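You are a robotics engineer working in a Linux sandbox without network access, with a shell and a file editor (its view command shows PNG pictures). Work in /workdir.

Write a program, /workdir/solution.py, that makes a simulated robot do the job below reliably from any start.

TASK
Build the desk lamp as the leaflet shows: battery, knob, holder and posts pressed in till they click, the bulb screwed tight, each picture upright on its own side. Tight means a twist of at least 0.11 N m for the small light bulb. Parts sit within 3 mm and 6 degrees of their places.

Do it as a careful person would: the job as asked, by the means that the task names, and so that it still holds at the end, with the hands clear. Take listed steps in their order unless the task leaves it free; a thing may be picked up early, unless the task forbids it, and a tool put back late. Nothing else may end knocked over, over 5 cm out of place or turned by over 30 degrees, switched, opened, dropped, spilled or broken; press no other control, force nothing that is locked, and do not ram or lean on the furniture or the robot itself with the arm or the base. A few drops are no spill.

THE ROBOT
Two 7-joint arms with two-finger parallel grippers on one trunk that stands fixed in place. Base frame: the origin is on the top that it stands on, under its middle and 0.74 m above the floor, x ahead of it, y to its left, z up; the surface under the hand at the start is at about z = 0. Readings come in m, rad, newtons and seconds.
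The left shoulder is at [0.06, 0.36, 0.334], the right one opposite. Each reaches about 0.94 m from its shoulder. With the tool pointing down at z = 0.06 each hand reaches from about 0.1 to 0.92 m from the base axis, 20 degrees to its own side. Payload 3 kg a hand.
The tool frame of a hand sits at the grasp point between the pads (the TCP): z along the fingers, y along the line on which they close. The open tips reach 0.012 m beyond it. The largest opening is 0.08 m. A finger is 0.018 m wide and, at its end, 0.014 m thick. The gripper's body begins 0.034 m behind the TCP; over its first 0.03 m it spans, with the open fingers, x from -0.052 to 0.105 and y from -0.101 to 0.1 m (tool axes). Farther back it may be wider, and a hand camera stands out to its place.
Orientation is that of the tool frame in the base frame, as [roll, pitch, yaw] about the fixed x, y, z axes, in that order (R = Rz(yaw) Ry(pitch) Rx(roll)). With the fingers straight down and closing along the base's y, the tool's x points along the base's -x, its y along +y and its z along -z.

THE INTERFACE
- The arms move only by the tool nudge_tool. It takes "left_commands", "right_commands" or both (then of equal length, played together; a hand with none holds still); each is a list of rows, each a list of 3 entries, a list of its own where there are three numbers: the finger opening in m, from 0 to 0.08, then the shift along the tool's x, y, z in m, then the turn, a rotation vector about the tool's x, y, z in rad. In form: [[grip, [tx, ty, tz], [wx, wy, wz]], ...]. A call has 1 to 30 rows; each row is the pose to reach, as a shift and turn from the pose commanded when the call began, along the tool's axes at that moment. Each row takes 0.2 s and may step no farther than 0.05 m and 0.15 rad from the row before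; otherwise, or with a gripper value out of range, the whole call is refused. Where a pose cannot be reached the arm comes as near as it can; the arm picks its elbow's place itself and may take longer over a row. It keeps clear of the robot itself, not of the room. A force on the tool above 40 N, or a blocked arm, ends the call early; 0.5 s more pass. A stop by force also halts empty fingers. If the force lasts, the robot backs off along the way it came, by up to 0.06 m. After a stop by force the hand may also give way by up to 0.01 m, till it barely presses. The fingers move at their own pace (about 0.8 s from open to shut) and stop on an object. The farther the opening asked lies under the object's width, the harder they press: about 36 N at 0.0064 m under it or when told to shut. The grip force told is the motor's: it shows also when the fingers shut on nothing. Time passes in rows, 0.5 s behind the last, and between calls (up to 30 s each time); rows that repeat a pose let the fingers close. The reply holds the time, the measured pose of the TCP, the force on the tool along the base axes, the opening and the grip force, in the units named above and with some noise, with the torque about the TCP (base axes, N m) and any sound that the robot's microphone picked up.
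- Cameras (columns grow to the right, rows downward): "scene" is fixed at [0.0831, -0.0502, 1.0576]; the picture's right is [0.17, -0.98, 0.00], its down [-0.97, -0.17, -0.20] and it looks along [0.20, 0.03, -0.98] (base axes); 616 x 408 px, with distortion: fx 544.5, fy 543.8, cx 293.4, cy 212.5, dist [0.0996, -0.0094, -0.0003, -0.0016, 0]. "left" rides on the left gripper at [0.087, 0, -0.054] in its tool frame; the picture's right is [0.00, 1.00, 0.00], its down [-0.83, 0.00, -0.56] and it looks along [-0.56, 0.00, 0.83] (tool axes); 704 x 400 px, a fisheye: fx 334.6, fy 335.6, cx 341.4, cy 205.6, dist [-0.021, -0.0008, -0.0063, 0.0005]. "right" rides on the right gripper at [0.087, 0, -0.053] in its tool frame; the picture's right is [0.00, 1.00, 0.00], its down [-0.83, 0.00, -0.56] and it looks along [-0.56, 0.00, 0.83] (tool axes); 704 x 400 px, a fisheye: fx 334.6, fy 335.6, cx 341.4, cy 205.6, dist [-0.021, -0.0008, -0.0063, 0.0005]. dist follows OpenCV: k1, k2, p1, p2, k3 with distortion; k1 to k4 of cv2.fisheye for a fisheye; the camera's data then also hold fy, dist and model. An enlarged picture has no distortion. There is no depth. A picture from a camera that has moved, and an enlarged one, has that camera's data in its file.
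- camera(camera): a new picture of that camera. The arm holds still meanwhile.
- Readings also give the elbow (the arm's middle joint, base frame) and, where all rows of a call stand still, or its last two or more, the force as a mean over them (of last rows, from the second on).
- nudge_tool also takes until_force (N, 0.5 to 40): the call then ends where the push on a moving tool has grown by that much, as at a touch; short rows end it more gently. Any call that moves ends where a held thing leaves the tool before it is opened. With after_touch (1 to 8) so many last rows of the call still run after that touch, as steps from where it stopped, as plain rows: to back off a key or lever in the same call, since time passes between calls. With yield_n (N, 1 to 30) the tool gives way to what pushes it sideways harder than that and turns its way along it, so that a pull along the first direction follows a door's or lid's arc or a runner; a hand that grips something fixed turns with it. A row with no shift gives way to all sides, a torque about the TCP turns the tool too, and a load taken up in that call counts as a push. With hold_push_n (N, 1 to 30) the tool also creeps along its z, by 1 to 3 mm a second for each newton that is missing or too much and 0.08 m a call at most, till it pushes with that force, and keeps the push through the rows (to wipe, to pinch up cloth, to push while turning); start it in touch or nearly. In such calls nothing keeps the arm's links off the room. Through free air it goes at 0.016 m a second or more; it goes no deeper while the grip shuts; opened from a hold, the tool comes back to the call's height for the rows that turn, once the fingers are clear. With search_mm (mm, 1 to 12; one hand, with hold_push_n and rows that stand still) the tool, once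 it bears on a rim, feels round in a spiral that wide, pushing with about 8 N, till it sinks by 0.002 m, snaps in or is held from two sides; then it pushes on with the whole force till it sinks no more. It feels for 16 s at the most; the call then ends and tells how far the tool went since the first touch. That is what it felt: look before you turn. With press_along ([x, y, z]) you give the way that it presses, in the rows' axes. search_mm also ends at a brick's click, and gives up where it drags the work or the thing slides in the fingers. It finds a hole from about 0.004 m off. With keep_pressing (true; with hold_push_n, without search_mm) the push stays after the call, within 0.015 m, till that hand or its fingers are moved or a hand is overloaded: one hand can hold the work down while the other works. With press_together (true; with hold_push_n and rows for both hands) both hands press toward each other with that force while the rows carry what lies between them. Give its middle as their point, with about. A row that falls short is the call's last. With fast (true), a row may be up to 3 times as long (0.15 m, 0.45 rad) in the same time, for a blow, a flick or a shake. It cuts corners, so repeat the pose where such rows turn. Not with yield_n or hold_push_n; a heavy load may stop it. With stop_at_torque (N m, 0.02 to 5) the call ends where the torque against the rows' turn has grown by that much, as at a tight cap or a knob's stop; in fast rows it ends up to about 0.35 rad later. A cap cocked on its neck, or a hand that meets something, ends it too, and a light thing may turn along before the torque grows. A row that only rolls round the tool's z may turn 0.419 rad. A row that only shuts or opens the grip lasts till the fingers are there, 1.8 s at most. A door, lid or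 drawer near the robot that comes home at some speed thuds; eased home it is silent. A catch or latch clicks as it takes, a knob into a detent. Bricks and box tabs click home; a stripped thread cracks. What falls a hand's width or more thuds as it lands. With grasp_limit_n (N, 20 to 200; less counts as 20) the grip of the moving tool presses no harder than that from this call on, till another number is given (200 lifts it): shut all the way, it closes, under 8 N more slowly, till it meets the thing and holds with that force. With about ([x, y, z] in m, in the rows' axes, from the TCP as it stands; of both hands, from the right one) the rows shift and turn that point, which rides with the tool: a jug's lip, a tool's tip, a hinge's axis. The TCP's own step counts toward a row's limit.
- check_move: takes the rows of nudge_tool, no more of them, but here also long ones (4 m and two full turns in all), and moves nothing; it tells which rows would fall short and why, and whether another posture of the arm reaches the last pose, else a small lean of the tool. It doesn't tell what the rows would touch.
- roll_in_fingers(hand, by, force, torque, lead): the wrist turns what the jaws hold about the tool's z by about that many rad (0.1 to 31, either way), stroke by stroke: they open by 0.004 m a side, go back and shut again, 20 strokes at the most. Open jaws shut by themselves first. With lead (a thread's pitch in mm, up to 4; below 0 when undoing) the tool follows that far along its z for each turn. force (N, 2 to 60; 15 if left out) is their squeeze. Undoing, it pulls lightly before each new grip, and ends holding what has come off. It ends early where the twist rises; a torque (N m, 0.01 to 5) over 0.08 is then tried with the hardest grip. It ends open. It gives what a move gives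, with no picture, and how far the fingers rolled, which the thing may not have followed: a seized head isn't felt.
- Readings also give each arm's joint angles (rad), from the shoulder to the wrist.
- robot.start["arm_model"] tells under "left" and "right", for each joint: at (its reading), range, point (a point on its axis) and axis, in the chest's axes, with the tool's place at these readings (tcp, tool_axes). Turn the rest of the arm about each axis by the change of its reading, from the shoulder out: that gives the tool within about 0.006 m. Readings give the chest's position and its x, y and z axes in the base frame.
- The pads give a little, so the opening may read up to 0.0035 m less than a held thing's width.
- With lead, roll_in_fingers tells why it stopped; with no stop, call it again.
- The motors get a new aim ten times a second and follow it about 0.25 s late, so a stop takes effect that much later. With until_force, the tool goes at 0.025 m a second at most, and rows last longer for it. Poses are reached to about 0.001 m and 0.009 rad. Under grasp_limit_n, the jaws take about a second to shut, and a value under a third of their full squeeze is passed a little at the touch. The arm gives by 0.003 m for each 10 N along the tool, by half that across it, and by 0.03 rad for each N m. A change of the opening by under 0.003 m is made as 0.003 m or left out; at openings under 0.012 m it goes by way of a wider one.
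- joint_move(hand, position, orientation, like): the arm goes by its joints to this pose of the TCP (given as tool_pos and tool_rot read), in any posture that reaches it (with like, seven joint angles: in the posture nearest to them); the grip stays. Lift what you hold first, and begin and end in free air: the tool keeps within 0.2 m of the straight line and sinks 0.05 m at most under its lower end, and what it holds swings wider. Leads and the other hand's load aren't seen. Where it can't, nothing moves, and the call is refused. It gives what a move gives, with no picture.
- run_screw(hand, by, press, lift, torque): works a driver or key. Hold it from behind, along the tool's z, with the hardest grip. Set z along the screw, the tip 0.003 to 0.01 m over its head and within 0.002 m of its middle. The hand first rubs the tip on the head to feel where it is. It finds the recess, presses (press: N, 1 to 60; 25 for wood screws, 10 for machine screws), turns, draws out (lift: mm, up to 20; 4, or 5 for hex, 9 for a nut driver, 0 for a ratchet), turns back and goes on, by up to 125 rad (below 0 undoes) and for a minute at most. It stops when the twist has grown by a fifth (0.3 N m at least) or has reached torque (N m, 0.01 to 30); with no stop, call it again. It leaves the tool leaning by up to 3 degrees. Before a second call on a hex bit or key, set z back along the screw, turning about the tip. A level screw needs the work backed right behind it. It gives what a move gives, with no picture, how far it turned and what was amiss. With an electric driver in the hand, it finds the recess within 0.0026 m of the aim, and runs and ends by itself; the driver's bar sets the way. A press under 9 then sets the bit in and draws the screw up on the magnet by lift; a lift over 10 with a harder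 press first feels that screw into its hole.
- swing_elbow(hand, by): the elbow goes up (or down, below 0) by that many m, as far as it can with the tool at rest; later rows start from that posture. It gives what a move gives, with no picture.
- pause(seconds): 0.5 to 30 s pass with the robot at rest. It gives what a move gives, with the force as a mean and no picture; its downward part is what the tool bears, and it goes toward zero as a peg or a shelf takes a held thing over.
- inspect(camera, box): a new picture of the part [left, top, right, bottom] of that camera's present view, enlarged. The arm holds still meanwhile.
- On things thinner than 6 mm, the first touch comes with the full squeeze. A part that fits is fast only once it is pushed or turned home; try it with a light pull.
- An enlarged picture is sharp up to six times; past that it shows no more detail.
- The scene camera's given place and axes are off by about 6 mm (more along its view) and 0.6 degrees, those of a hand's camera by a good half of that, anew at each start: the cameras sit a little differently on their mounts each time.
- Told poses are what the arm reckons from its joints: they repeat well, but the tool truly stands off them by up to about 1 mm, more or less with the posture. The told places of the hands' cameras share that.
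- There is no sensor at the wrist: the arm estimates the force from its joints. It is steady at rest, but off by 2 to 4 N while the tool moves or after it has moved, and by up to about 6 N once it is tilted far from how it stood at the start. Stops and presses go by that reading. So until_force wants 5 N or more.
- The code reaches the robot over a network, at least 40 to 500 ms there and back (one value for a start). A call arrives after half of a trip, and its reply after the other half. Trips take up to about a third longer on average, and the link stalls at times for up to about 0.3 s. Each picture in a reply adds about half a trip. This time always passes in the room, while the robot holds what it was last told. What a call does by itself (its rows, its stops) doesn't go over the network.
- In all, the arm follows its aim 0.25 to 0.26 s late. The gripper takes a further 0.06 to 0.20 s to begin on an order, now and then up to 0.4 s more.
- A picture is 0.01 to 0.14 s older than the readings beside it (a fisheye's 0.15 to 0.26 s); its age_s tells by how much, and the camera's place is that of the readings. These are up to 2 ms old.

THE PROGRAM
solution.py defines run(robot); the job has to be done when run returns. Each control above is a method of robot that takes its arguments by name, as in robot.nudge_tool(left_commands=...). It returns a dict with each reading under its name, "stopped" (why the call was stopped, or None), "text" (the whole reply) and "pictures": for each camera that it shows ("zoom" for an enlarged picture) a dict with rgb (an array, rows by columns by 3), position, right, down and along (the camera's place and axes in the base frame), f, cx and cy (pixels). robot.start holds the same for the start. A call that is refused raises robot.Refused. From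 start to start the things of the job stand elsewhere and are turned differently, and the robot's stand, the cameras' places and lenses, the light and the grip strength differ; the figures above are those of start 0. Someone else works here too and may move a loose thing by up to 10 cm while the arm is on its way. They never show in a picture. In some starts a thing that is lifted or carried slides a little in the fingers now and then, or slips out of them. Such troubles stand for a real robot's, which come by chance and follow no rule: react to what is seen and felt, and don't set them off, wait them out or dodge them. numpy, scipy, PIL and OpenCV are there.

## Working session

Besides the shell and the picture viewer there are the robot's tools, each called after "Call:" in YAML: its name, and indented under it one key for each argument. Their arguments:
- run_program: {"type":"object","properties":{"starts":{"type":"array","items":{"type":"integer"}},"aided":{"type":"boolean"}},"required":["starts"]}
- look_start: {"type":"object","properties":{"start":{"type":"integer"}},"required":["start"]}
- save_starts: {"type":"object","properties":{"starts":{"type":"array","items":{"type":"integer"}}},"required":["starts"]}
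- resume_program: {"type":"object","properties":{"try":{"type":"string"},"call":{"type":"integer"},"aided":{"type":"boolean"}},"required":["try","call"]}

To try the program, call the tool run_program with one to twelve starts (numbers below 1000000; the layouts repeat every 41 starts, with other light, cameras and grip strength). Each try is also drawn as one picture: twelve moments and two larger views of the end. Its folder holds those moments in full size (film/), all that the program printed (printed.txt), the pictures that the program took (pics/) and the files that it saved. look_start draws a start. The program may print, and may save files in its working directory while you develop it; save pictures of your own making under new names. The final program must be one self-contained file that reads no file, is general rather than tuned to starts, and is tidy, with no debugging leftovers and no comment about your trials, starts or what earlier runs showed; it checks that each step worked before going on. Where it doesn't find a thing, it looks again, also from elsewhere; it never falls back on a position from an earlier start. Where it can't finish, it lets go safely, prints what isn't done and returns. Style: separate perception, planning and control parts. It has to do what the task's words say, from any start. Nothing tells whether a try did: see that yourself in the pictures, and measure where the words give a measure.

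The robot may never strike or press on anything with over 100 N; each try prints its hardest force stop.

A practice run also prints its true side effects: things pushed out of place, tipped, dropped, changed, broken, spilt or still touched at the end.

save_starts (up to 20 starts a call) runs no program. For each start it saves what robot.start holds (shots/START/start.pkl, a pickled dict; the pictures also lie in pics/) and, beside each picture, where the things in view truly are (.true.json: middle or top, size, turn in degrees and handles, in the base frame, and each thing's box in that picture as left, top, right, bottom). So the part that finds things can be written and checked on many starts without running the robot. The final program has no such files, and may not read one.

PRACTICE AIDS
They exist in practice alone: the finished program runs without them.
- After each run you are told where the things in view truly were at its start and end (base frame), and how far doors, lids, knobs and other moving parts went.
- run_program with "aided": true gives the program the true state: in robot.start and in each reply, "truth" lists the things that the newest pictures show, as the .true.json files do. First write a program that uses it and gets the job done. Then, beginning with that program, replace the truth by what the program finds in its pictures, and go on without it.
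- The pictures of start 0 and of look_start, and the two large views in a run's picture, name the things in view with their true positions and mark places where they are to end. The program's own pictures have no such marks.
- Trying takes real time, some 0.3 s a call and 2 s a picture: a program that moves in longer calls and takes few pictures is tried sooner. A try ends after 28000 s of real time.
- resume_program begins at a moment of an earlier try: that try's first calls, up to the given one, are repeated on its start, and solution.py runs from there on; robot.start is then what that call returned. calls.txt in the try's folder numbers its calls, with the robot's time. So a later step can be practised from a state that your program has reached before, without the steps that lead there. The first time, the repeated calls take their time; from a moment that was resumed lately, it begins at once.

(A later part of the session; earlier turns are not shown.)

```bash
cd /workdir/dev; ls -la; wc -l p*.py; cat p0_geo.py p1_shapes.py p2_kit.py
```

```text
total 252
drwxr-xr-x 4 agent agent  4096 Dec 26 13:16 .
drwxr-xr-x 9 agent agent  4096 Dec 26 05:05 ..
drwxr-xr-x 2 agent agent  4096 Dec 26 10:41 bak1
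-rw-r--r-- 1 agent agent  2098 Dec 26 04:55 body.py
-rwxr-xr-x 1 agent agent   138 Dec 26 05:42 build.sh
-rw-r--r-- 1 agent agent  1450 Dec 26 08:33 cmp.py
-rw-r--r-- 1 agent agent  6267 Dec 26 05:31 dv.py
-rw-r--r-- 1 agent agent  2928 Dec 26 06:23 dw.py
-rw-r--r-- 1 agent agent   527 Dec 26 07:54 ed.py
-rw-r--r-- 1 agent agent  2185 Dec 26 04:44 exlib.py
-rw-r--r-- 1 agent agent  2299 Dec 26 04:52 kin.py
-rw-r--r-- 1 agent agent  1658 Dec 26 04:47 leaf.py
-rwxr-xr-x 1 agent agent   776 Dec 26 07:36 log.sh
-rw-r--r-- 1 agent agent   507 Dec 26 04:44 mont.py
drwxr-xr-x 2 agent agent  4096 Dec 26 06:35 old
-rw-r--r-- 1 agent agent  1869 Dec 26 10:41 p0_geo.py
-rw-r--r-- 1 agent agent  5656 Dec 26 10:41 p1_shapes.py
-rw-r--r-- 1 agent agent  5782 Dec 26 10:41 p2_kit.py
-rw-r--r-- 1 agent agent 14446 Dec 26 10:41 p3_vision.py
-rw-r--r-- 1 agent agent 10737 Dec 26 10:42 p4_find.py
-rw-r--r-- 1 agent agent 17899 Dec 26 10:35 p5_plan.py
-rw-r--r-- 1 agent agent 19460 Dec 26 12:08 p6_moves.py
-rw-r--r-- 1 agent agent 11940 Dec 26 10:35 p7_control.py
-rw-r--r-- 1 agent agent 11695 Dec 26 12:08 p8_scout.py
-rw-r--r-- 1 agent agent 17311 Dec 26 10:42 p9_build.py
-rw-r--r-- 1 agent agent  1234 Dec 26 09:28 refit.py
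-rw-r--r-- 1 agent agent  1518 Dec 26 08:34 rel.py
-rwxr-xr-x 1 agent agent   765 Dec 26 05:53 resume.sh
-rw-r--r-- 1 agent agent   614 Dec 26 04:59 t1.py
-rw-r--r-- 1 agent agent  3537 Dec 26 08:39 t_plan.py
-rw-r--r-- 1 agent agent  1429 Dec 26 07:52 t_slide.py
-rw-r--r-- 1 agent agent  1003 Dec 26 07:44 tr.py
-rw-r--r-- 1 agent agent   536 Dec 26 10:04 tv.py
-rw-r--r-- 1 agent agent  3021 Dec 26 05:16 x_collect.py
-rw-r--r-- 1 agent agent  7441 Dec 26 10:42 x_debug.py
-rw-r--r-- 1 agent agent  1324 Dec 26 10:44 x_drop.py
-rw-r--r-- 1 agent agent    12 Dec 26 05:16 x_flag.py
-rw-r--r-- 1 agent agent  1530 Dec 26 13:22 x_probe.py
    72 p0_geo.py
   123 p1_shapes.py
    98 p2_kit.py
   280 p3_vision.py
   202 p4_find.py
   354 p5_plan.py
   330 p6_moves.py
   281 p7_control.py
   201 p8_scout.py
   363 p9_build.py
  2304 total
import itertools
import math
from contextlib import suppress
from dataclasses import dataclass, field, replace
from functools import cached_property

import cv2
import numpy as np
from numpy.linalg import inv
from scipy.optimize import least_squares, linear_sum_assignment, linprog
from scipy.spatial import ConvexHull
from scipy.spatial.transform import Rotation

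MM = 1e-3
HANDS = ("left", "right")
OTHER = {"left": "right", "right": "left"}


# ======================================================================================
# Geometry: poses are 4 x 4 matrices, lengths are metres, angles are radians
# ======================================================================================

def shift(x=0.0, y=0.0, z=0.0):
    pose = np.eye(4)
    pose[:3, 3] = x, y, z
    return pose


def turn(x=0.0, y=0.0, z=0.0):
    """The pose of a rotation vector."""
    pose = np.eye(4)
    pose[:3, :3] = cv2.Rodrigues(np.array([x, y, z], float))[0]
    return pose


def flat_pose(x, y, yaw, z=0.0):
    return shift(x, y, z) @ turn(z=yaw)


def step_pose(step):
    """The pose of a six-vector: a shift, then a rotation vector."""
    return shift(*step[:3]) @ turn(*step[3:])


def step_of(pose):
    return np.r_[pose[:3, 3], Rotation.from_matrix(pose[:3, :3]).as_rotvec()]


def apply(pose, points):
    return np.asarray(points, float) @ pose[:3, :3].T + pose[:3, 3]


def unit(v):
    return v / np.maximum(np.linalg.norm(v, axis=-1, keepdims=True), 1e-12)


def gap(a, b):
    """Distance and angle between two poses."""
    step = step_of(inv(a) @ b)
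    return float(np.linalg.norm(step[:3])), float(np.linalg.norm(step[3:]))


def yaw_of(pose):
    return math.atan2(pose[1, 0], pose[0, 0])


def lean_of(pose):
    """Angle between a pose's z axis and the vertical."""
    return math.acos(np.clip(pose[2, 2], -1, 1))


FINGERS_DOWN = turn(y=math.pi)


# ======================================================================================
# Shapes: what things look like and how much room they take (drawn in mm)
# ======================================================================================

WOOD, DARK, WHITE, RED, BLUE, YELLOW, GREEN, TABLE, ANY = range(9)


def box(x, y, z):
    """Corners of a box; each argument is a range, or a width about zero."""
    spans = [(-a / 2, a / 2) if np.isscalar(a) else a for a in (x, y, z)]
    return np.array([(a, b, c) for a in spans[0] for b in spans[1] for c in spans[2]], float)


def rounded(corners, radius):
    """Points of a box whose edges are rounded off."""
    ways = unit(np.array([way for way in itertools.product((-1.0, 0.0, 1.0), repeat=3) if any(way)]))
    return ((corners - radius * np.sign(corners - corners.mean(0)))[:, None] + radius * ways).reshape(-1, 3)


def ring(radius, z, x=0.0, y=0.0, sides=36):
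    angle = np.arange(sides) * 2 * math.pi / sides
    return np.c_[x + radius * np.cos(angle), y + radius * np.sin(angle), np.full(sides, z)]


def square(width, z, x=0.0, y=0.0):
    return np.array([(-1, -1, 0), (1, -1, 0), (1, 1, 0), (-1, 1, 0)]) * width / 2 + (x, y, z)


def lathe(*profile, x=0.0, y=0.0):
    """Points of a round body from (radius, height) pairs."""
    return np.vstack([ring(radius, z, x, y) for radius, z in profile])


class Solid:
    """A convex piece of one colour. One that isn't `traced` only hides what lies behind it."""

    def __init__(self, points, colour=ANY, traced=True):
        self.points, self.colour, self.traced = np.asarray(points, float) * MM, colour, traced
        hull = ConvexHull(self.points)
        self.planes = np.unique(hull.equations.round(7), axis=0)
        normals = hull.equations[:, :3]
        self.edges = [(*self.points[np.delete(hull.simplices[i], k)], normals[i], normals[j])
                      for i, near in enumerate(hull.neighbors) for k, j in enumerate(near)
                      if traced and j > i and normals[i] @ normals[j] < 1 - 1e-6]


class Mark:
    """A hole or a print on a face of a solid, given by its rim."""

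    def __init__(self, rim, colour=DARK, traced=True):
        self.points, self.colour, self.traced = np.asarray(rim, float) * MM, colour, traced
        self.normal = unit(np.cross(self.points, np.roll(self.points, -1, 0)).sum(0))
        self.edges = [(a, b, self.normal, -self.normal)
                      for a, b in zip(self.points, np.roll(self.points, -1, 0)) if traced]


class Shape:
    """Solids and marks, with their edges tabled.

    `bulk` lists the boxes that others must keep out of; `kind` is the shape that this one is built on."""

    def __init__(self, *pieces, bulk=None, kind=None):
        self.pieces, self.kind = pieces, kind or self
        self.solids = [p for p in pieces if isinstance(p, Solid)]
        self.points = np.vstack([p.points for p in self.solids])
        self.main_colour, self.colours = pieces[0].colour, {p.colour for p in pieces} - {ANY}
        self.low, self.high = self.points.min(0), self.points.max(0)
        self.middle = (self.low + self.high) / 2
        self.radius = float(np.linalg.norm(self.points - self.middle, axis=1).max())
        self.corners = box(*zip(self.low, self.high))
        self.bulk = [np.array(b) * MM for b in bulk] if bulk else [self.corners]
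        self.planes = np.vstack([p.planes for p in self.solids])
        self.first_plane = np.cumsum([0] + [len(p.planes) for p in self.solids[:-1]])
        self.edges = np.array([e for p in pieces for e in p.edges]).reshape(-1, 4, 3)
        self.inside = np.array([p.points.mean(0) for p in pieces for _ in p.edges]).reshape(-1, 3)
        self.colour = np.array([p.colour for p in pieces for _ in p.edges], int)
        self.sharp = np.einsum("ij,ij->i", self.edges[:, 2], self.edges[:, 3]) < 0.5

    def hides(self, eye, points):
        """Which of the points can't be seen from the eye (all in the shape's frame)."""
        start = self.planes[:, :3] @ eye + self.planes[:, 3] + 0.08 * MM
        rate = (points - eye) @ self.planes[:, :3].T
        crossing = -start / np.where(np.abs(rate) < 1e-12, 1e-12, rate)
        enter = np.maximum.reduceat(np.where(rate < 0, crossing, 0), self.first_plane, axis=1)
        leave = np.minimum.reduceat(np.where(rate < 0, 1, crossing), self.first_plane, axis=1)
        return (enter < np.minimum(leave, 1)).any(1)


@dataclass
class Thing:
    shape: Shape
    pose: np.ndarray

    @property
    def middle(self):
        return apply(self.pose, self.shape.middle)

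    @property
    def corners(self):
        return apply(self.pose, self.shape.corners)

    def hides(self, eye, points):
        """Which of the points (room frame) can't be seen from the eye."""
        ahead, back = self.middle - eye, inv(self.pose)
        near = ahead @ ahead - np.maximum(unit(points - eye) @ ahead, 0) ** 2 < self.shape.radius ** 2
        if near.any():
            near[near] = self.shape.hides(apply(back, eye), apply(back, points[near]))
        return near


def grown(thing, margin):
    """The corners of a thing's box, moved out by a margin."""
    shape = thing.shape
    return apply(thing.pose, shape.corners + margin * np.sign(shape.corners - shape.middle))


def joined(first, *others):
    """The things as one rigid thing, in the first one's frame."""
    pieces = [type(piece)(apply(inv(first.pose) @ thing.pose, piece.points) / MM, piece.colour, piece.traced)
              for thing in others for piece in thing.shape.pieces]
    return Thing(Shape(*first.shape.pieces, *pieces, kind=first.shape), first.pose) if others else first


# ======================================================================================
# The kit. The base's frame has x toward the knob's side and y toward the back.
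# ======================================================================================

DECK = 20.0
LAMP_AXIS_Y = 30.0
POST_HOLES = [(x, LAMP_AXIS_Y + y) for y in (40, -40) for x in (-40, 40)]
CLIP_X, SHAFT_X, CONTROLS_Y = -25.0, 36.0, -58.0
STAND_PLACES = [(x, 35.0, 18.0) for x in (-78, -26, 26, 78)]
RACK_PLACES = [(x, 0.0, 4.0) for x in (-123, -41, 41, 123)]
QUADRANTS = [(s, t) for s in (-1, 1) for t in (-1, 1)]


def clip_walls():
    ends = [box((s * 25, s * 27.5), 32.8, (DECK, 29)) for s in (-1, 1)]
    sides = [box((s * 12, s * 25), (t * 13.9, t * 16.4), (DECK, 29)) for s, t in QUADRANTS]
    return [wall + (CLIP_X, CONTROLS_Y, 0) for wall in ends + sides]


def post_pieces(at=(0, 0, 0)):
    prongs = [np.vstack([box((2 * s, 8 * s), (2 * t, 8 * t), (0, 106)), box((3 * s, 8 * s), (3 * t, 8 * t), (106, 110))])
              for s, t in QUADRANTS]
    return [*[Solid(prong + at, DARK) for prong in prongs], Solid(box(8, 8, (0, 110)) + at, DARK, traced=False),
            Solid(lathe((3, 110), (3, 117.8), (1.8, 119)) + at, DARK)]


def peg(width):
    return np.vstack([square(width, 0), square(width, -9.6), square(width - 2.8, -11)])


def panel_shape(colour, *half):
    """A panel whose picture is given by the right half of its outline, from the bottom up."""
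    rim = np.array([(x, -1.5, z) for x, z in half] + [(-x, -1.5, z) for x, z in half[-2:0:-1]])
    return Shape(Solid(np.vstack([box(71, 3, (3, 109)), box(67, 3, (0, 3))]), WOOD),
                 Mark(rim, colour, traced=False), Mark(rim * (-1, -1, 1), colour, traced=False))


BASE = Shape(
    Solid(box(120, 180, (2.3, DECK)), WOOD),
    *[Mark(square(10.8, DECK, x, y)) for x, y in POST_HOLES], Mark(square(14.8, DECK, 0, LAMP_AXIS_Y)),
    *[Solid(wall, DARK) for wall in clip_walls()],
    Solid(lathe((8, DECK), (8, 24), x=SHAFT_X, y=CONTROLS_Y)),
    Solid(lathe((3, 24), (3, 34), (2, 35), x=SHAFT_X, y=CONTROLS_Y)),
    bulk=[box(120, 180, (0, DECK)), *clip_walls(), box(7, 7, (DECK, 35)) + (SHAFT_X, CONTROLS_Y, 0)])
BATTERY = Shape(
    Solid(rounded(box((-24.25, 20.75), 26.5, (0, 17)), 1.5), BLUE),
    Mark(square(1, 0) * (11.5, 24.5, 0) + (14, 0, 17), WHITE),
    Solid(box((20.75, 24.25), 20, (5, 12)), traced=False))
KNOB = Shape(Solid(lathe((11.8, 0), (11.8, 15), (10.5, 16.5)), RED), Mark(ring(3.3, 0)[::-1], ANY))
HOLDER = Shape(Solid(lathe((14, 0), (14, 26)), WHITE), Solid(peg(14), WHITE), Mark(ring(7.3, 26), ANY))
BULB = Shape(
    Solid(lathe(*[(17.5 * math.cos(a), 43.5 + 17.5 * math.sin(a)) for a in np.linspace(-0.35, 1.5, 13)], (9.4, 24)), WHITE),
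    Solid(lathe((8.4, 17.4), (12.4, 34)), WHITE), Solid(lathe((3.7, 0), (6.7, 3), (6.7, 18))),
    bulk=[box(35, 35, (28, 61)), box(22, 22, (17, 28)), box(14, 14, (0, 17))])
POST = Shape(*post_pieces(), Solid(peg(10), DARK))
PANELS = {
    "tree": panel_shape(GREEN, (0, 17), (5, 17), (5, 27), (26, 27), (11, 49), (20, 49), (7, 69), (14, 69), (0, 91)),
    "rocket": panel_shape(BLUE, (0, 28), (9, 28), (24, 19), (24, 34), (14, 47), (14, 65), (9, 81), (0, 91)),
    "star": panel_shape(YELLOW, (0, 40), (17, 30), (13, 50), (27, 62), (9, 64), (0, 82)),
    "heart": panel_shape(RED, (0, 26), (10, 40), (20, 51), (26, 62), (24, 74), (16, 80), (7, 79), (0, 68))}
ROOF = Shape(
    Solid(box(108, 108, (0, 6)), WOOD),
    *[Mark(ring(3.8, 6, 40 * s, 40 * t), ANY) for s, t in QUADRANTS],
    *[Mark(ring(5, 6, 12 * (s + t), 12 * (s - t)), ANY) for s, t in QUADRANTS],
    Solid(lathe((9, 6), (9, 23), (8, 24)), DARK), bulk=[box(108, 108, (0, 6)), box(18, 18, (6, 24))])

STAND = Shape(Solid(box(200, 110, (0, 18)), WOOD), *[Mark(square(16, 18, x, -30)) for x in (-52, 52)])
FULL_STAND = Shape(*STAND.pieces, *[Solid(box(16, 16, (0, 110)) + at, DARK) for at in STAND_PLACES], kind=STAND)
RACK = Shape(Solid(box(332, 60, (0, 20)), WOOD))
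FULL_RACK = Shape(*RACK.pieces, *[Solid(box(71, 3, (16, 109)) + at, traced=False) for at in RACK_PLACES], kind=RACK)
LEAFLET = Shape(Solid(box(420, (0, 300), (-3, 0)), WHITE), bulk=[box(420, (-6, 300), (-170, 0))])
LEAFLET_FOOT = Shape(Solid(box(420, (0, 70), (-3, 0)), WHITE))
FINGER = Shape(Solid(box(19, (0, 15), (-8.5, 12))),
               Solid([(x, y, z) for x in (-10, 10) for y, z in ((9, -8), (15, 12), (19, -8), (30, -34), (19, -34))]))
PALM = Shape(Solid(box(48, 208, (-150, -34))), Solid(box((-52, 115), 48, (-95, -40))))


def stances(shape, turns, *tilts, period=2 * math.pi):
    """The ways in which a shape may rest on the table: each tilt, turned in steps about the vertical."""
    rests = [shift(z=-apply(tilt, shape.points)[:, 2].min()) @ tilt for tilt in tilts or [np.eye(4)]]
    return [turn(z=period * k / turns) @ rest for rest in rests for k in range(turns)]


ON_SIDE, ON_HEAD = turn(y=math.pi / 2), turn(x=math.pi)
STANCES = {
    BASE: stances(BASE, 60), STAND: stances(STAND, 60), RACK: stances(RACK, 45, period=math.pi),
    LEAFLET_FOOT: [turn(z=a - math.pi / 2) @ shift(z=0.006) @ turn(x=math.pi / 3) for a in np.linspace(-0.4, 0.4, 21)],
    BATTERY: stances(BATTERY, 24), KNOB: stances(KNOB, 1), HOLDER: stances(HOLDER, 24, ON_SIDE),
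    BULB: stances(BULB, 24, turn(y=1.31)), ROOF: stances(ROOF, 15, period=math.pi / 2)}
# How each part may lie after a fall.
TUMBLES = {
    BATTERY: stances(BATTERY, 24, *[turn(x=k * math.pi / 2) for k in range(4)]),
    KNOB: STANCES[KNOB] + stances(KNOB, 1, ON_HEAD) + stances(KNOB, 16, ON_SIDE),
    HOLDER: STANCES[HOLDER] + stances(HOLDER, 3, ON_HEAD, period=math.pi / 2),
    BULB: STANCES[BULB], ROOF: STANCES[ROOF], POST: stances(POST, 48, ON_SIDE),
    **{shape: stances(shape, 48, turn(x=math.pi / 2)) for shape in PANELS.values()}}
```

```bash
cd /workdir/dev; cat p3_vision.py p4_find.py
```

```text
# ======================================================================================
# Perception: pictures, their colours, and fitting shapes to them
# ======================================================================================

# Mean and spread of log(red / green), log(blue / green) and log brightness, each less the table's.
TINTS = [(TABLE, (0.0, -0.01, -0.05), (0.035, 0.06, 0.4)), (TABLE, (0.05, -0.08, -0.4), (0.04, 0.06, 0.3)),
         (WHITE, (0.14, 0.07, 0.25), (0.045, 0.08, 0.4)), (WOOD, (0.33, -0.25, -0.05), (0.07, 0.09, 0.4)),
         (DARK, (0.14, 0.08, -1.0), (0.08, 0.15, 0.25)), (DARK, (0.3, -0.15, -1.6), (0.2, 0.3, 0.4)),
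         (RED, (1.1, 0.0, -0.6), (0.3, 0.12, 0.5)), (BLUE, (-0.3, 0.6, -0.5), (0.2, 0.17, 0.5)),
         (GREEN, (-0.6, -0.68, -0.3), (0.2, 0.15, 0.5)), (YELLOW, (0.35, -1.3, -0.4), (0.12, 0.4, 0.6))]


def contrast(change):
    """The size of a change in red, green and blue; a change of hue counts for more than one of brightness."""
    return np.sqrt(change.mean(-1) ** 2 + 4 * change.var(-1))


class View:
    """An enlarged (distortion-free) picture with the pose of its camera: x right, y down, z ahead.

    `balance` is the table's tint in this camera; `hands` are the robot's own parts that may be in the way."""

    def __init__(self, picture, pose, balance=None, hands=()):
        self.rgb, self.pose, self.hands = picture["rgb"], pose, list(hands)
        self.f, self.centre = picture["f"], np.array([picture["cx"], picture["cy"]])
        self.size = np.array(self.rgb.shape[1::-1])
        self._blurred = {}
        self.balance = self._table_tint() if balance is None else balance

    def blurred(self, sigma):
        if sigma not in self._blurred:
            self._blurred[sigma] = cv2.GaussianBlur(self.rgb.astype(np.float32), (0, 0), sigma)
        return self._blurred[sigma]

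    def _tints(self):
        red, green, blue = np.log(self.blurred(1.5) + 4).transpose(2, 0, 1)
        return np.stack([red - green, blue - green, (red + green + blue) / 3])

    def _table_tint(self):
        tints = self._tints()[:, ::4, ::4].reshape(3, -1)
        return np.median(tints[:, tints[0] < np.percentile(tints[0], 55)], axis=1)

    @cached_property
    def colours(self):
        tints = self._tints()
        cost = [sum(((t - float(zero + m)) / s) ** 2 + 2 * math.log(s) for t, zero, m, s in zip(tints, self.balance, mean, spread))
                for _, mean, spread in TINTS]
        return np.array([colour for colour, _, _ in TINTS], np.uint8)[np.argmin(cost, axis=0)]

    def edge_maps(self, width):
        """For normals at 0, 45, 90 and 135 degrees: how clear an edge lies within about `width` px of each pixel."""
        image, maps = np.log(self.blurred(1.5) + 12), []
        down, across = np.gradient(image, axis=(0, 1))
        for angle in np.arange(4) * math.pi / 4:
            slope = contrast(math.cos(angle) * across + math.sin(angle) * down)
            near = cv2.dilate(slope ** 2 / (slope ** 2 + 0.02 ** 2), np.ones((int(width) | 1,) * 2, np.uint8))
            maps.append(cv2.GaussianBlur(near, (0, 0), width / 2))
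        return np.array(maps)

    def colours_at(self, pixels):
        x, y = np.moveaxis(np.clip(pixels.round().astype(int), 0, self.size - 1), -1, 0)
        return self.colours[y, x]

    def pixels(self, points):
        """Where points given in the camera's frame appear."""
        return self.f * points[..., :2] / np.maximum(points[..., 2:], 1e-3) + self.centre

    def shows(self, pixels, border=3):
        return ((pixels > border) & (pixels < self.size - 1 - border)).all(-1)

    def hidden(self, points, things):
        """Which of the points (room frame) lie behind one of the things or the hands."""
        return np.any([thing.hides(self.pose[:3, 3], points) for thing in [*things, *self.hands]], axis=0)

    def flattened(self, centre, count, pitch, things=()):
        """The colours on a level grid of 2 * count + 1 points a side, rows along y.

        It holds ANY where tall things are in the way, and where low ones account for the colour."""
        steps = np.arange(-count, count + 1) * pitch
        points = centre + np.stack([*np.meshgrid(steps, steps), np.zeros((len(steps),) * 2)], -1).reshape(-1, 3)
        pixels = self.pixels(apply(inv(self.pose), points))
        colours, seen = self.colours_at(pixels), self.shows(pixels)
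        for thing in [*things, *self.hands]:
            doubted = seen & ((colours == thing.shape.main_colour) | (thing.corners[:, 2].max() > 0.05))
            seen[doubted] = ~thing.hides(self.pose[:3, 3], points[doubted])
        return np.where(seen, colours, ANY).reshape(len(steps), -1)


@dataclass
class Outline:
    """Samples of a shape's visible edges: in the shape's frame, in the picture, and what lies inside them."""
    points: np.ndarray
    pixels: np.ndarray
    normals: np.ndarray
    edge: np.ndarray
    colour: np.ndarray
    rim: np.ndarray

    @property
    def weights(self):
        """What each sample counts for in a match: more on the rim, and more if its direction is rare."""
        weight = np.where(self.rim, 1, 0.3)
        weight = weight / ((self.normals @ self.normals.T) ** 8 @ weight + 10)
        return weight / (weight.sum() + 0.1)


def outline(view, shape, pose, blockers=(), count=400):
    """The outline of a shape whose pose is given in the camera's frame."""
    eye = inv(pose)[:3, 3]
    a, b = shape.edges[:, 0], shape.edges[:, 1]
    front = np.einsum("ij,ikj->ik", eye - a, shape.edges[:, 2:]) > 0
    rim = front[:, 0] != front[:, 1]
    edges = np.flatnonzero(rim | (front[:, 0] & shape.sharp))
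    ends = view.pixels(apply(pose, shape.edges[edges, :2]))
    length = np.minimum(np.linalg.norm(ends[:, 1] - ends[:, 0], axis=1), 3000)
    total = np.cumsum(length)
    at = np.arange(1, total[-1], min(max(total[-1] / count, 2.5), 12))
    which = np.searchsorted(total, at)
    edge = edges[which]
    points = b[edge] + ((total[which] - at) / length[which])[:, None] * (a[edge] - b[edge])
    seen = apply(pose, points)
    pixels = view.pixels(seen)
    keep = view.shows(pixels) & (seen[:, 2] > 0.02)
    keep[keep] = ~shape.hides(eye, points[keep]) & ~view.hidden(apply(view.pose, seen[keep]), blockers)
    edge, points, pixels = edge[keep], points[keep], pixels[keep]
    along = unit(view.pixels(apply(pose, points + 1e-4 * unit(b[edge] - a[edge]))) - pixels)
    normals = along[:, ::-1] * (1, -1)
    inward = view.pixels(apply(pose, points + 1e-4 * unit(shape.inside[edge] - points))) - pixels
    normals *= np.where((inward * normals).sum(1) > 0, -1, 1)[:, None]
    return Outline(points, pixels, normals, edge, shape.colour[edge], rim[edge])


def find_edges(view, line, reach):
    """For each sample of an outline: how far outward the picture's edge lies (px), and how clear it is."""
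    step = max(1.0, reach / 8)
    steps = np.arange(-math.ceil(reach / step) - 3, math.ceil(reach / step) + 4) * step
    image = view.blurred(0.7 if step < 2 else 1.5 if step < 4 else 3.0)
    places = line.pixels[:, None] + steps[:, None] * line.normals[:, None]
    sideways = 2 * step * line.normals[:, None, ::-1] * (1, -1)
    profile = sum(cv2.remap(image, (places + k * sideways).astype(np.float32), None, cv2.INTER_LINEAR,
                            borderMode=cv2.BORDER_REPLICATE) for k in (-1, 0, 1)) / 3
    slope = contrast((profile[:, 2:] - profile[:, :-2]) / (profile.mean((1, 2), keepdims=True) + 12))
    before, here, after = slope[:, 1:-3], slope[:, 2:-2], slope[:, 3:-1]
    own = (view.colours_at(places) == line.colour[:, None]) | (line.colour == ANY)[:, None]
    suits = np.where(own[:, :-6], 1, 0.4) * np.where(own[:, 6:] & line.rim[:, None], 0.6, 1)
    clear = suits * here ** 2 / (here ** 2 + 0.05 ** 2) * ((here >= before) & (here > after))
    merit = clear * np.sqrt(here) * np.exp(-0.7 * (steps[3:-3] / reach) ** 2)
    best, rows = merit.argmax(1), np.arange(len(merit))
    before, here, after = before[rows, best], here[rows, best], after[rows, best]
    fine = np.clip(0.5 * (after - before) / np.maximum(2 * here - before - after, 1e-6), -0.5, 0.5)
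    return steps[3:-3][best] + fine * step, clear[rows, best]


@dataclass
class Sighting:
    """A shape in a view. `place` gives its pose in the camera's frame for the unknowns of a fit."""
    view: View
    shape: Shape
    place: object
    blockers: list = field(default_factory=list)

    def edges(self, x, reach):
        """The outline, the picture's edges within `reach` (m) of it, and that reach in px."""
        pose = self.place(x)
        line = outline(self.view, self.shape, pose, self.blockers)
        if len(line.points) < 8:
            return None
        window = float(np.clip(reach * self.view.f / apply(pose, line.points)[:, 2].mean(), 2.0, 60.0))
        return (line, *find_edges(self.view, line, window), window)

    def match(self, x):
        """How well the picture bears the shape out, from 0 to 1."""
        found = self.edges(x, 1.0 * MM)
        if found is None:
            return 0.0
        line, offset, clear, window = found
        return float(line.weights @ (clear / (1 + (offset / (0.5 * window)) ** 4)))


def match_of(view, shape, pose, blockers=()):
    return Sighting(view, shape, lambda _: inv(view.pose) @ pose, blockers).match(None)


def likeliest(view, thing, poses, count):
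    """Of many poses near a thing's own, the few distinct ones that lay its outline best on the picture's edges."""
    line = outline(view, thing.shape, inv(view.pose) @ thing.pose, count=250)
    seen = inv(view.pose) @ poses
    pixels = view.pixels(line.points @ seen[:, :3, :3].transpose(0, 2, 1) + seen[:, None, :3, 3])
    x, y = np.moveaxis(np.clip(pixels.round().astype(int), 0, view.size - 1), -1, 0)
    facing = np.round(np.arctan2(*line.normals.T[::-1]) * 4 / math.pi).astype(int) % 4
    scores, best = view.edge_maps(5)[facing, y, x] @ line.weights, []
    for _ in range(count):
        best.append(int(np.argmax(scores)))
        scores[np.abs(pixels - pixels[best[-1]]).max((1, 2), initial=0) < 15] = -1
    return poses[best]


def adjust(sightings, spread, reaches):
    """Finds the unknowns (zero, give or take `spread`) that lay the sighted shapes on the pictures' edges.

    `reaches` are the distances (m) within which edges are looked for, round by round."""
    spread = np.asarray(spread, float)
    x = np.zeros(len(spread))
    for reach in reaches:
        found = [(s, *edges) for s in sightings if (edges := s.edges(x, reach))]
        for _ in range(3):
            gram, pull = np.diag(spread ** -2), -x / spread ** 2
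            for s, line, offset, clear, window in found:
                def miss(at):
                    moved = s.view.pixels(apply(s.place(at), line.points)) - line.pixels
                    return offset - (moved * line.normals).sum(1)
                now = miss(x)
                jac = np.stack([(now - miss(x + d)) * 1e5 for d in 1e-5 * np.eye(len(x))], 1)
                weight = clear * np.where(line.rim, 1, 0.4) / (1 + (now / (0.35 * window)) ** 2) ** 2 / window ** 2
                gram += jac.T @ (jac * weight[:, None])
                pull += jac.T @ (now * weight)
            x = x + np.linalg.solve(gram, pull)
    return x


def narrowing(reach):
    """Reaches for `adjust`, from the given one down to a fine one."""
    return np.geomspace(reach, 0.45 * MM, 3 + int(math.log(max(reach / MM, 1)) / 0.5))


def refine(views, thing, frame, spread, reach, blockers=()):
    """Fits a thing that may be off by `spread`: along and about the frame's axes, then about its own z.

    Returns its pose and how well it matches."""
    local = inv(frame) @ thing.pose

    def pose(x):
        return frame @ step_pose(x[:6]) @ local @ turn(z=x[6])

    sightings = [Sighting(view, thing.shape, lambda x, back=inv(view.pose): back @ pose(x), blockers) for view in views]
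    x = adjust(sightings, np.maximum(spread, 1e-6), narrowing(reach))
    return pose(x), max(s.match(x) for s in sightings)


def silhouette(view, thing, centre, count, pitch):
    """The thing's colours as they would show on the grid of `View.flattened`; TABLE beside it."""
    eye, out = view.pose[:3, 3], np.full((2 * count + 1,) * 2, TABLE, np.uint8)
    for piece in thing.shape.pieces:
        rays = apply(thing.pose, piece.points) - eye
        if isinstance(piece, Mark) and rays[0] @ thing.pose[:3, :3] @ piece.normal > 0:
            continue
        level = eye[:2] + rays[:, :2] * (centre[2] - eye[2]) / np.minimum(rays[:, 2:], -0.02)
        corners = (16 * ((level - centre[:2]) / pitch + count)).round().astype(np.int32)
        cv2.fillPoly(out, [corners if isinstance(piece, Mark) else cv2.convexHull(corners)], piece.colour, cv2.LINE_8, 4)
    return out


def search(view, shape, stances, around, radius, blockers=()):
    """Slides the shape, in each stance (a pose at the origin), over the picture near a place.

    Returns (score, pose) for each stance, best first; a score of 1 means that all colours agree."""
    pitch = max(shape.radius / 40, radius / 70, 0.6 * MM)
    count, slide = int(1.45 * shape.radius / pitch) + 4, int(radius / pitch)
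    maps, found = {}, []
    for stance in stances:
        middle = apply(stance, shape.middle)
        centre = np.array([*around[:2], round(min(middle[2], 0.02), 2)])
        if centre[2] not in maps:
            flat = view.flattened(centre, count + slide, pitch, blockers)
            maps[centre[2]] = {c: np.where(flat == ANY, 0.4, flat == c).astype(np.float32) for c in shape.colours}
        pose = shift(*(centre - middle)[:2]) @ stance
        drawn = silhouette(view, Thing(shape, pose), centre, count, pitch)
        body = (drawn != TABLE).astype(np.uint8)
        halo = cv2.dilate(body, np.ones((9, 9), np.uint8)) - body
        areas = {c: max(int((drawn == c).sum()), 1) for c in maps[centre[2]]}
        score = 0
        for colour, area in areas.items():
            weights = (drawn == colour) * area ** -0.3 / sum(a ** 0.7 for a in areas.values())
            weights = weights - (colour == shape.main_colour) * 0.8 * halo / max(halo.sum(), 1)
            score = score + cv2.matchTemplate(maps[centre[2]][colour], weights.astype(np.float32), cv2.TM_CCORR)
        _, best, _, at = cv2.minMaxLoc(score)
        found.append((best, shift(*(np.array(at) - slide) * pitch) @ pose))
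    return sorted(found, key=lambda f: -f[0])


# ======================================================================================
# Perception: finding things
# ======================================================================================

# By how much a thing may be off what is believed: along x, y, z, about x, y, z, and about its own axis.
RESTING = (0.01, 0.01, 0.7 * MM, 0.008, 0.008, 0.2, 0.0)
NEARLY = (0.004, 0.004, 0.8 * MM, 0.008, 0.008, 0.05, 0.0)
TUMBLED = (0.01, 0.01, 0.004, 0.08, 0.08, 0.2, 0.0)
SEATED = (0.001, 0.001, 0.003, 0.03, 0.03, 0.03, 0.0)
LODGED = (0.003, 0.003, 0.003, 0.06, 0.06, 0.06, 0.0)
IN_HAND = (0.002, 0.4 * MM, 0.002, 0.012, 0.05, 0.02, 0.0)
IN_OTHER_HAND = (0.002, 0.001, 0.002, 0.015, 0.05, 0.02, 0.0)
TABLE_MIDDLE, TABLE_STEPS, TABLE_PITCH = np.array([0.3, 0.0, 0.012]), 140, 0.005


@dataclass
class Find:
    score: float
    thing: Thing


def respin(view, thing, frame, spread, blockers=()):
    """Fits the turn of a round thing, which may have rolled, about its own axis; returns its pose and how well it matches."""
    angles = np.radians(np.arange(-40, 50, 8))
    merit = [match_of(view, thing.shape, thing.pose @ turn(z=angle), blockers) - 0.05 * abs(angle) for angle in angles]
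    pose = thing.pose @ turn(z=angles[np.argmax(merit)])
    return refine([view], Thing(thing.shape, pose), frame, (*spread[:6], 0.1), 1.5 * MM, blockers)


def settle(view, thing, spread, reach, blockers=()):
    """Fits a resting thing to a view."""
    frame = shift(*thing.middle)
    pose, match = refine([view], thing, frame, spread, reach, blockers)
    return respin(view, Thing(HOLDER, pose), frame, spread, blockers) if thing.shape is HOLDER else (pose, match)


def spot(view, shape, around, radius, blockers=()):
    """The likeliest pose of a shape that rests within `radius` of a place."""
    best = Find(0.0, None)
    for score, pose in search(view, shape, STANCES[shape.kind], around, radius, blockers)[:3]:
        if score > max(0.3, best.score):
            pose, match = settle(view, Thing(shape, pose), RESTING, 0.002 + 0.05 * shape.radius, blockers)
            best = max(best, Find(score * (0.5 + 0.5 * match), Thing(shape, pose)), key=lambda find: find.score)
    return best


def patches(view, shape, colour, blockers):
    """Places on the table that show about as much of a colour as the shape would."""
    mask = (view.flattened(TABLE_MIDDLE, TABLE_STEPS, TABLE_PITCH, blockers) == colour).astype(np.float32)
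    size = int(min(1.2 * shape.radius, 0.09) / TABLE_PITCH) + 1
    share = cv2.blur(mask, (size, size)) - cv2.blur(mask, (3 * size, 3 * size))
    for _ in range(10):
        _, most, _, at = cv2.minMaxLoc(share)
        if most < 0.12:
            return
        cv2.circle(share, at, int(shape.radius / TABLE_PITCH) + 1, 0, -1)
        place = TABLE_MIDDLE[:2] + (np.array(at) - TABLE_STEPS) * TABLE_PITCH
        if 0 < place[0] < 0.78 and abs(place[1]) < 0.66:
            yield place


def find_things(views, shapes, known):
    """Looks for the named shapes all over the table; `known` things are ruled out. Returns those found."""
    finds = [(name, spot(view, shape, place, 0.01 + min(shape.radius, 0.12), known))
             for name, shape in shapes.items() for view in views for place in patches(view, shape, shape.main_colour, known)]
    found = {}
    for name, find in sorted(finds, key=lambda pair: -pair[1].score):
        if find.score > 0.5 and name not in found and not any(overlap(find.thing, other) for other in found.values()):
            found[name] = find.thing
    return found


def overlap(a, b):
    def covers(thing, point):
        return (np.abs(apply(inv(thing.pose), point) - thing.shape.middle) < thing.shape.high - thing.shape.middle + 0.004).all()
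    return covers(a, b.middle) or covers(b, a.middle)


def leads(views, shape, known):
    """Rough poses at which a lost part may be lying, the likeliest first."""
    finds = [search(view, shape, TUMBLES[shape], place, 0.01 + shape.radius, known)[0]
             for view in views for colour in shape.colours for place in patches(view, shape, colour, known)]
    things = []
    for score, pose in sorted(finds, key=lambda find: -find[0]):
        if score > 0.3 and not any(overlap(Thing(shape, pose), other) for other in things):
            things.append(Thing(shape, pose))
    return things


def propped(thing, others, eye):
    """The pose of a thing that seems, from the eye, to lie on the table, if it really lies or leans on the others."""
    shape, middle = thing.shape, thing.middle
    points = apply(thing.pose, shape.low + (shape.high - shape.low) * np.mgrid[0:1:9j, 0:1:9j, 0:1:9j].reshape(3, -1).T)
    ground = np.zeros(len(points))
    for other, corners in [(other, corners) for other in others for corners in other.shape.bulk]:
        if (top := apply(other.pose, corners)[:, 2].max()) < 0.05:
            local = apply(inv(other.pose), points)
            over = ((local > corners.min(0)) & (local < corners.max(0)))[:, :2].all(1)
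            ground[over] = np.maximum(ground[over], top)
    levers = np.c_[np.ones(len(points)), points[:, 1] - middle[1], middle[0] - points[:, 0]]
    lift, *tilt = linprog((1, 0, 0), -levers, np.maximum(points[:, 2], 0) - ground, bounds=[(0, 1), *[(-0.5, 0.5)] * 2]).x
    return shift(*middle + (eye - middle) * lift / (eye - middle)[2]) @ turn(*tilt) @ shift(*-middle) @ thing.pose


def study(views, lead, known):
    """How a lost part lies near a lead, going by close views of which the first is from above."""
    shape, finds = lead.shape, []
    for _, flat in search(views[0], shape, TUMBLES[shape], lead.middle, 0.035, known)[:6]:
        raised = propped(Thing(shape, flat), known, views[0].pose[:3, 3])
        for pose in [flat, raised] if gap(flat, raised)[0] > MM else [flat]:
            pose, _ = refine(views, Thing(shape, pose), shift(*apply(pose, shape.middle)), TUMBLED, 0.005, known)
            agreement = [search(view, shape, [pose], apply(pose, shape.middle), 0, known)[0][0]
                         * (0.5 + 0.5 * match_of(view, shape, pose, known)) for view in views]
            finds.append(Find(float(np.mean(agreement)), Thing(shape, pose)))
    return max(finds, key=lambda find: find.score)


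def find_leaflet(views):
    finds = [spot(view, LEAFLET_FOOT, (0.56, 0.06), 0.2) for view in views]
    best = max(finds, key=lambda find: find.score)
    if best.score < 0.15:
        return None
    return Thing(LEAFLET, refine(views, Thing(LEAFLET, best.thing.pose), shift(*best.thing.middle), RESTING, 0.008)[0])


def right_edge(views):
    """The y at which the table ends on the right, or None if no view shows it."""
    for view in views:
        flat = view.flattened(TABLE_MIDDLE * (1, 1, 0), TABLE_STEPS, TABLE_PITCH)[:, TABLE_STEPS - 25:TABLE_STEPS + 25]
        first = int(np.argmax((flat == TABLE).mean(1) > 0.5))
        if first > 3 and (flat[first - 3] != ANY).mean() > 0.5:
            return TABLE_MIDDLE[1] + (first - TABLE_STEPS) * TABLE_PITCH
    return None


def panels_in(rack, views):
    """In which slot each panel stands, going by the pictures' colours; None if the views don't tell."""
    poses, names = [rack.pose @ shift(*np.array(place) * MM) for place in RACK_PLACES], list(PANELS)
    face = np.stack(np.meshgrid(np.linspace(-25, 25, 11), 0, np.linspace(28, 85, 11)), -1).reshape(-1, 3) * MM
    votes = np.zeros((len(poses), len(names)))
    for view in views:
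        for k, pose in enumerate(poses):
            pixels = view.pixels(apply(inv(view.pose) @ pose, face))
            facing = abs(unit(apply(inv(pose), view.pose[:3, 3]))[1])
            seen = view.colours_at(pixels)[view.shows(pixels)]
            votes[k] += [facing * (seen == PANELS[name].pieces[1].colour).sum() for name in names]
    slots, which = linear_sum_assignment(votes, maximize=True)
    if (votes[slots, which] < 3).sum() > 1:
        return None
    return {names[k]: Thing(PANELS[names[k]], poses[slot]) for slot, k in zip(slots, which)}


def calibrate(views, base):
    """From views of the base by one hand: the correction to its camera's mount, and the base's pose."""
    fits = [(view, *refine([view], base, base.pose, (0.01, 0.01, 0.01, 0.03, 0.03, 0.03, 0), 0.01)) for view in views]
    seen = [(view.pose, inv(view.pose) @ pose) for view, pose, match in fits if match > 0.5]
    if len(seen) < 3:
        return None
    level = flat_pose(*base.pose[:2, 3], yaw_of(base.pose))
    noise = np.array([0.2, 0.2, 0.3, 1.5, 1.5, 0.7]) * MM
    doubt = np.array([3, 3, 5, 7, 7, 7, 20, 20, 0.4, 1.5, 1.5, 100]) * MM

    def misses(x):
        back, mount = inv(level @ step_pose(x[6:])), step_pose(x[:6])
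        return np.concatenate([step_of(back @ camera @ mount @ pose) / noise for camera, pose in seen] + [x / doubt])

    fit = least_squares(misses, np.zeros(12), x_scale=MM, loss="soft_l1", f_scale=2.0)
    if np.sqrt(np.mean(fit.fun ** 2)) > 2.5:
        return None
    return step_pose(fit.x[:6]), level @ step_pose(fit.x[6:])


def in_fingers(view, held, tool, spread=IN_HAND):
    """Fits a held thing, which may have slid or swung between the pads; returns its pose and how well it matches."""
    shape, local = held.shape, inv(tool) @ held.pose
    step = 1.2 * MM / np.linalg.norm(apply(local, shape.points), axis=1).max()
    swings = np.array([turn(y=k * step) for k in range(-int(0.25 / step), int(0.25 / step) + 1)])
    slides = np.array([shift(x * MM, 0, z * MM) for x in range(-4, 5) for z in range(-6, 14)])
    starts = list(likeliest(view, held, (tool @ slides[:, None] @ swings @ local).reshape(-1, 4, 4), 5))
    if shape is ROOF:
        spread, spins = (*spread[:6], 0.1), np.array([turn(z=angle) for angle in np.arange(-0.5, 0.5, step)])
        poses = tool @ slides[80:100:2, None, None] @ swings[::2, None] @ local @ spins
        starts += list(likeliest(view, held, poses.reshape(-1, 4, 4), 3))
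    best = refine([view], held, tool, spread, 0.002)
    needed = best[1] + 0.03
    for pose in starts:
        for reach in (0.002, 0.001):
            pose, match = refine([view], Thing(shape, pose), tool, spread, reach)
        if match > needed:
            best, needed = (pose, match), match
    return respin(view, Thing(shape, best[0]), tool, spread) if shape is HOLDER else best


def in_seat(view, thing, blockers, spread=SEATED):
    """Fits a thing that should be in its seat, but may stand proud; returns its pose and how well it matches."""
    best = refine([view], thing, thing.pose, spread, 0.003, blockers)
    for height in (0.004, 0.008):
        other = refine([view], Thing(thing.shape, shift(z=height) @ thing.pose), thing.pose, spread, 0.003, blockers)
        best = other if other[1] > best[1] + 0.1 else best
    return best
```

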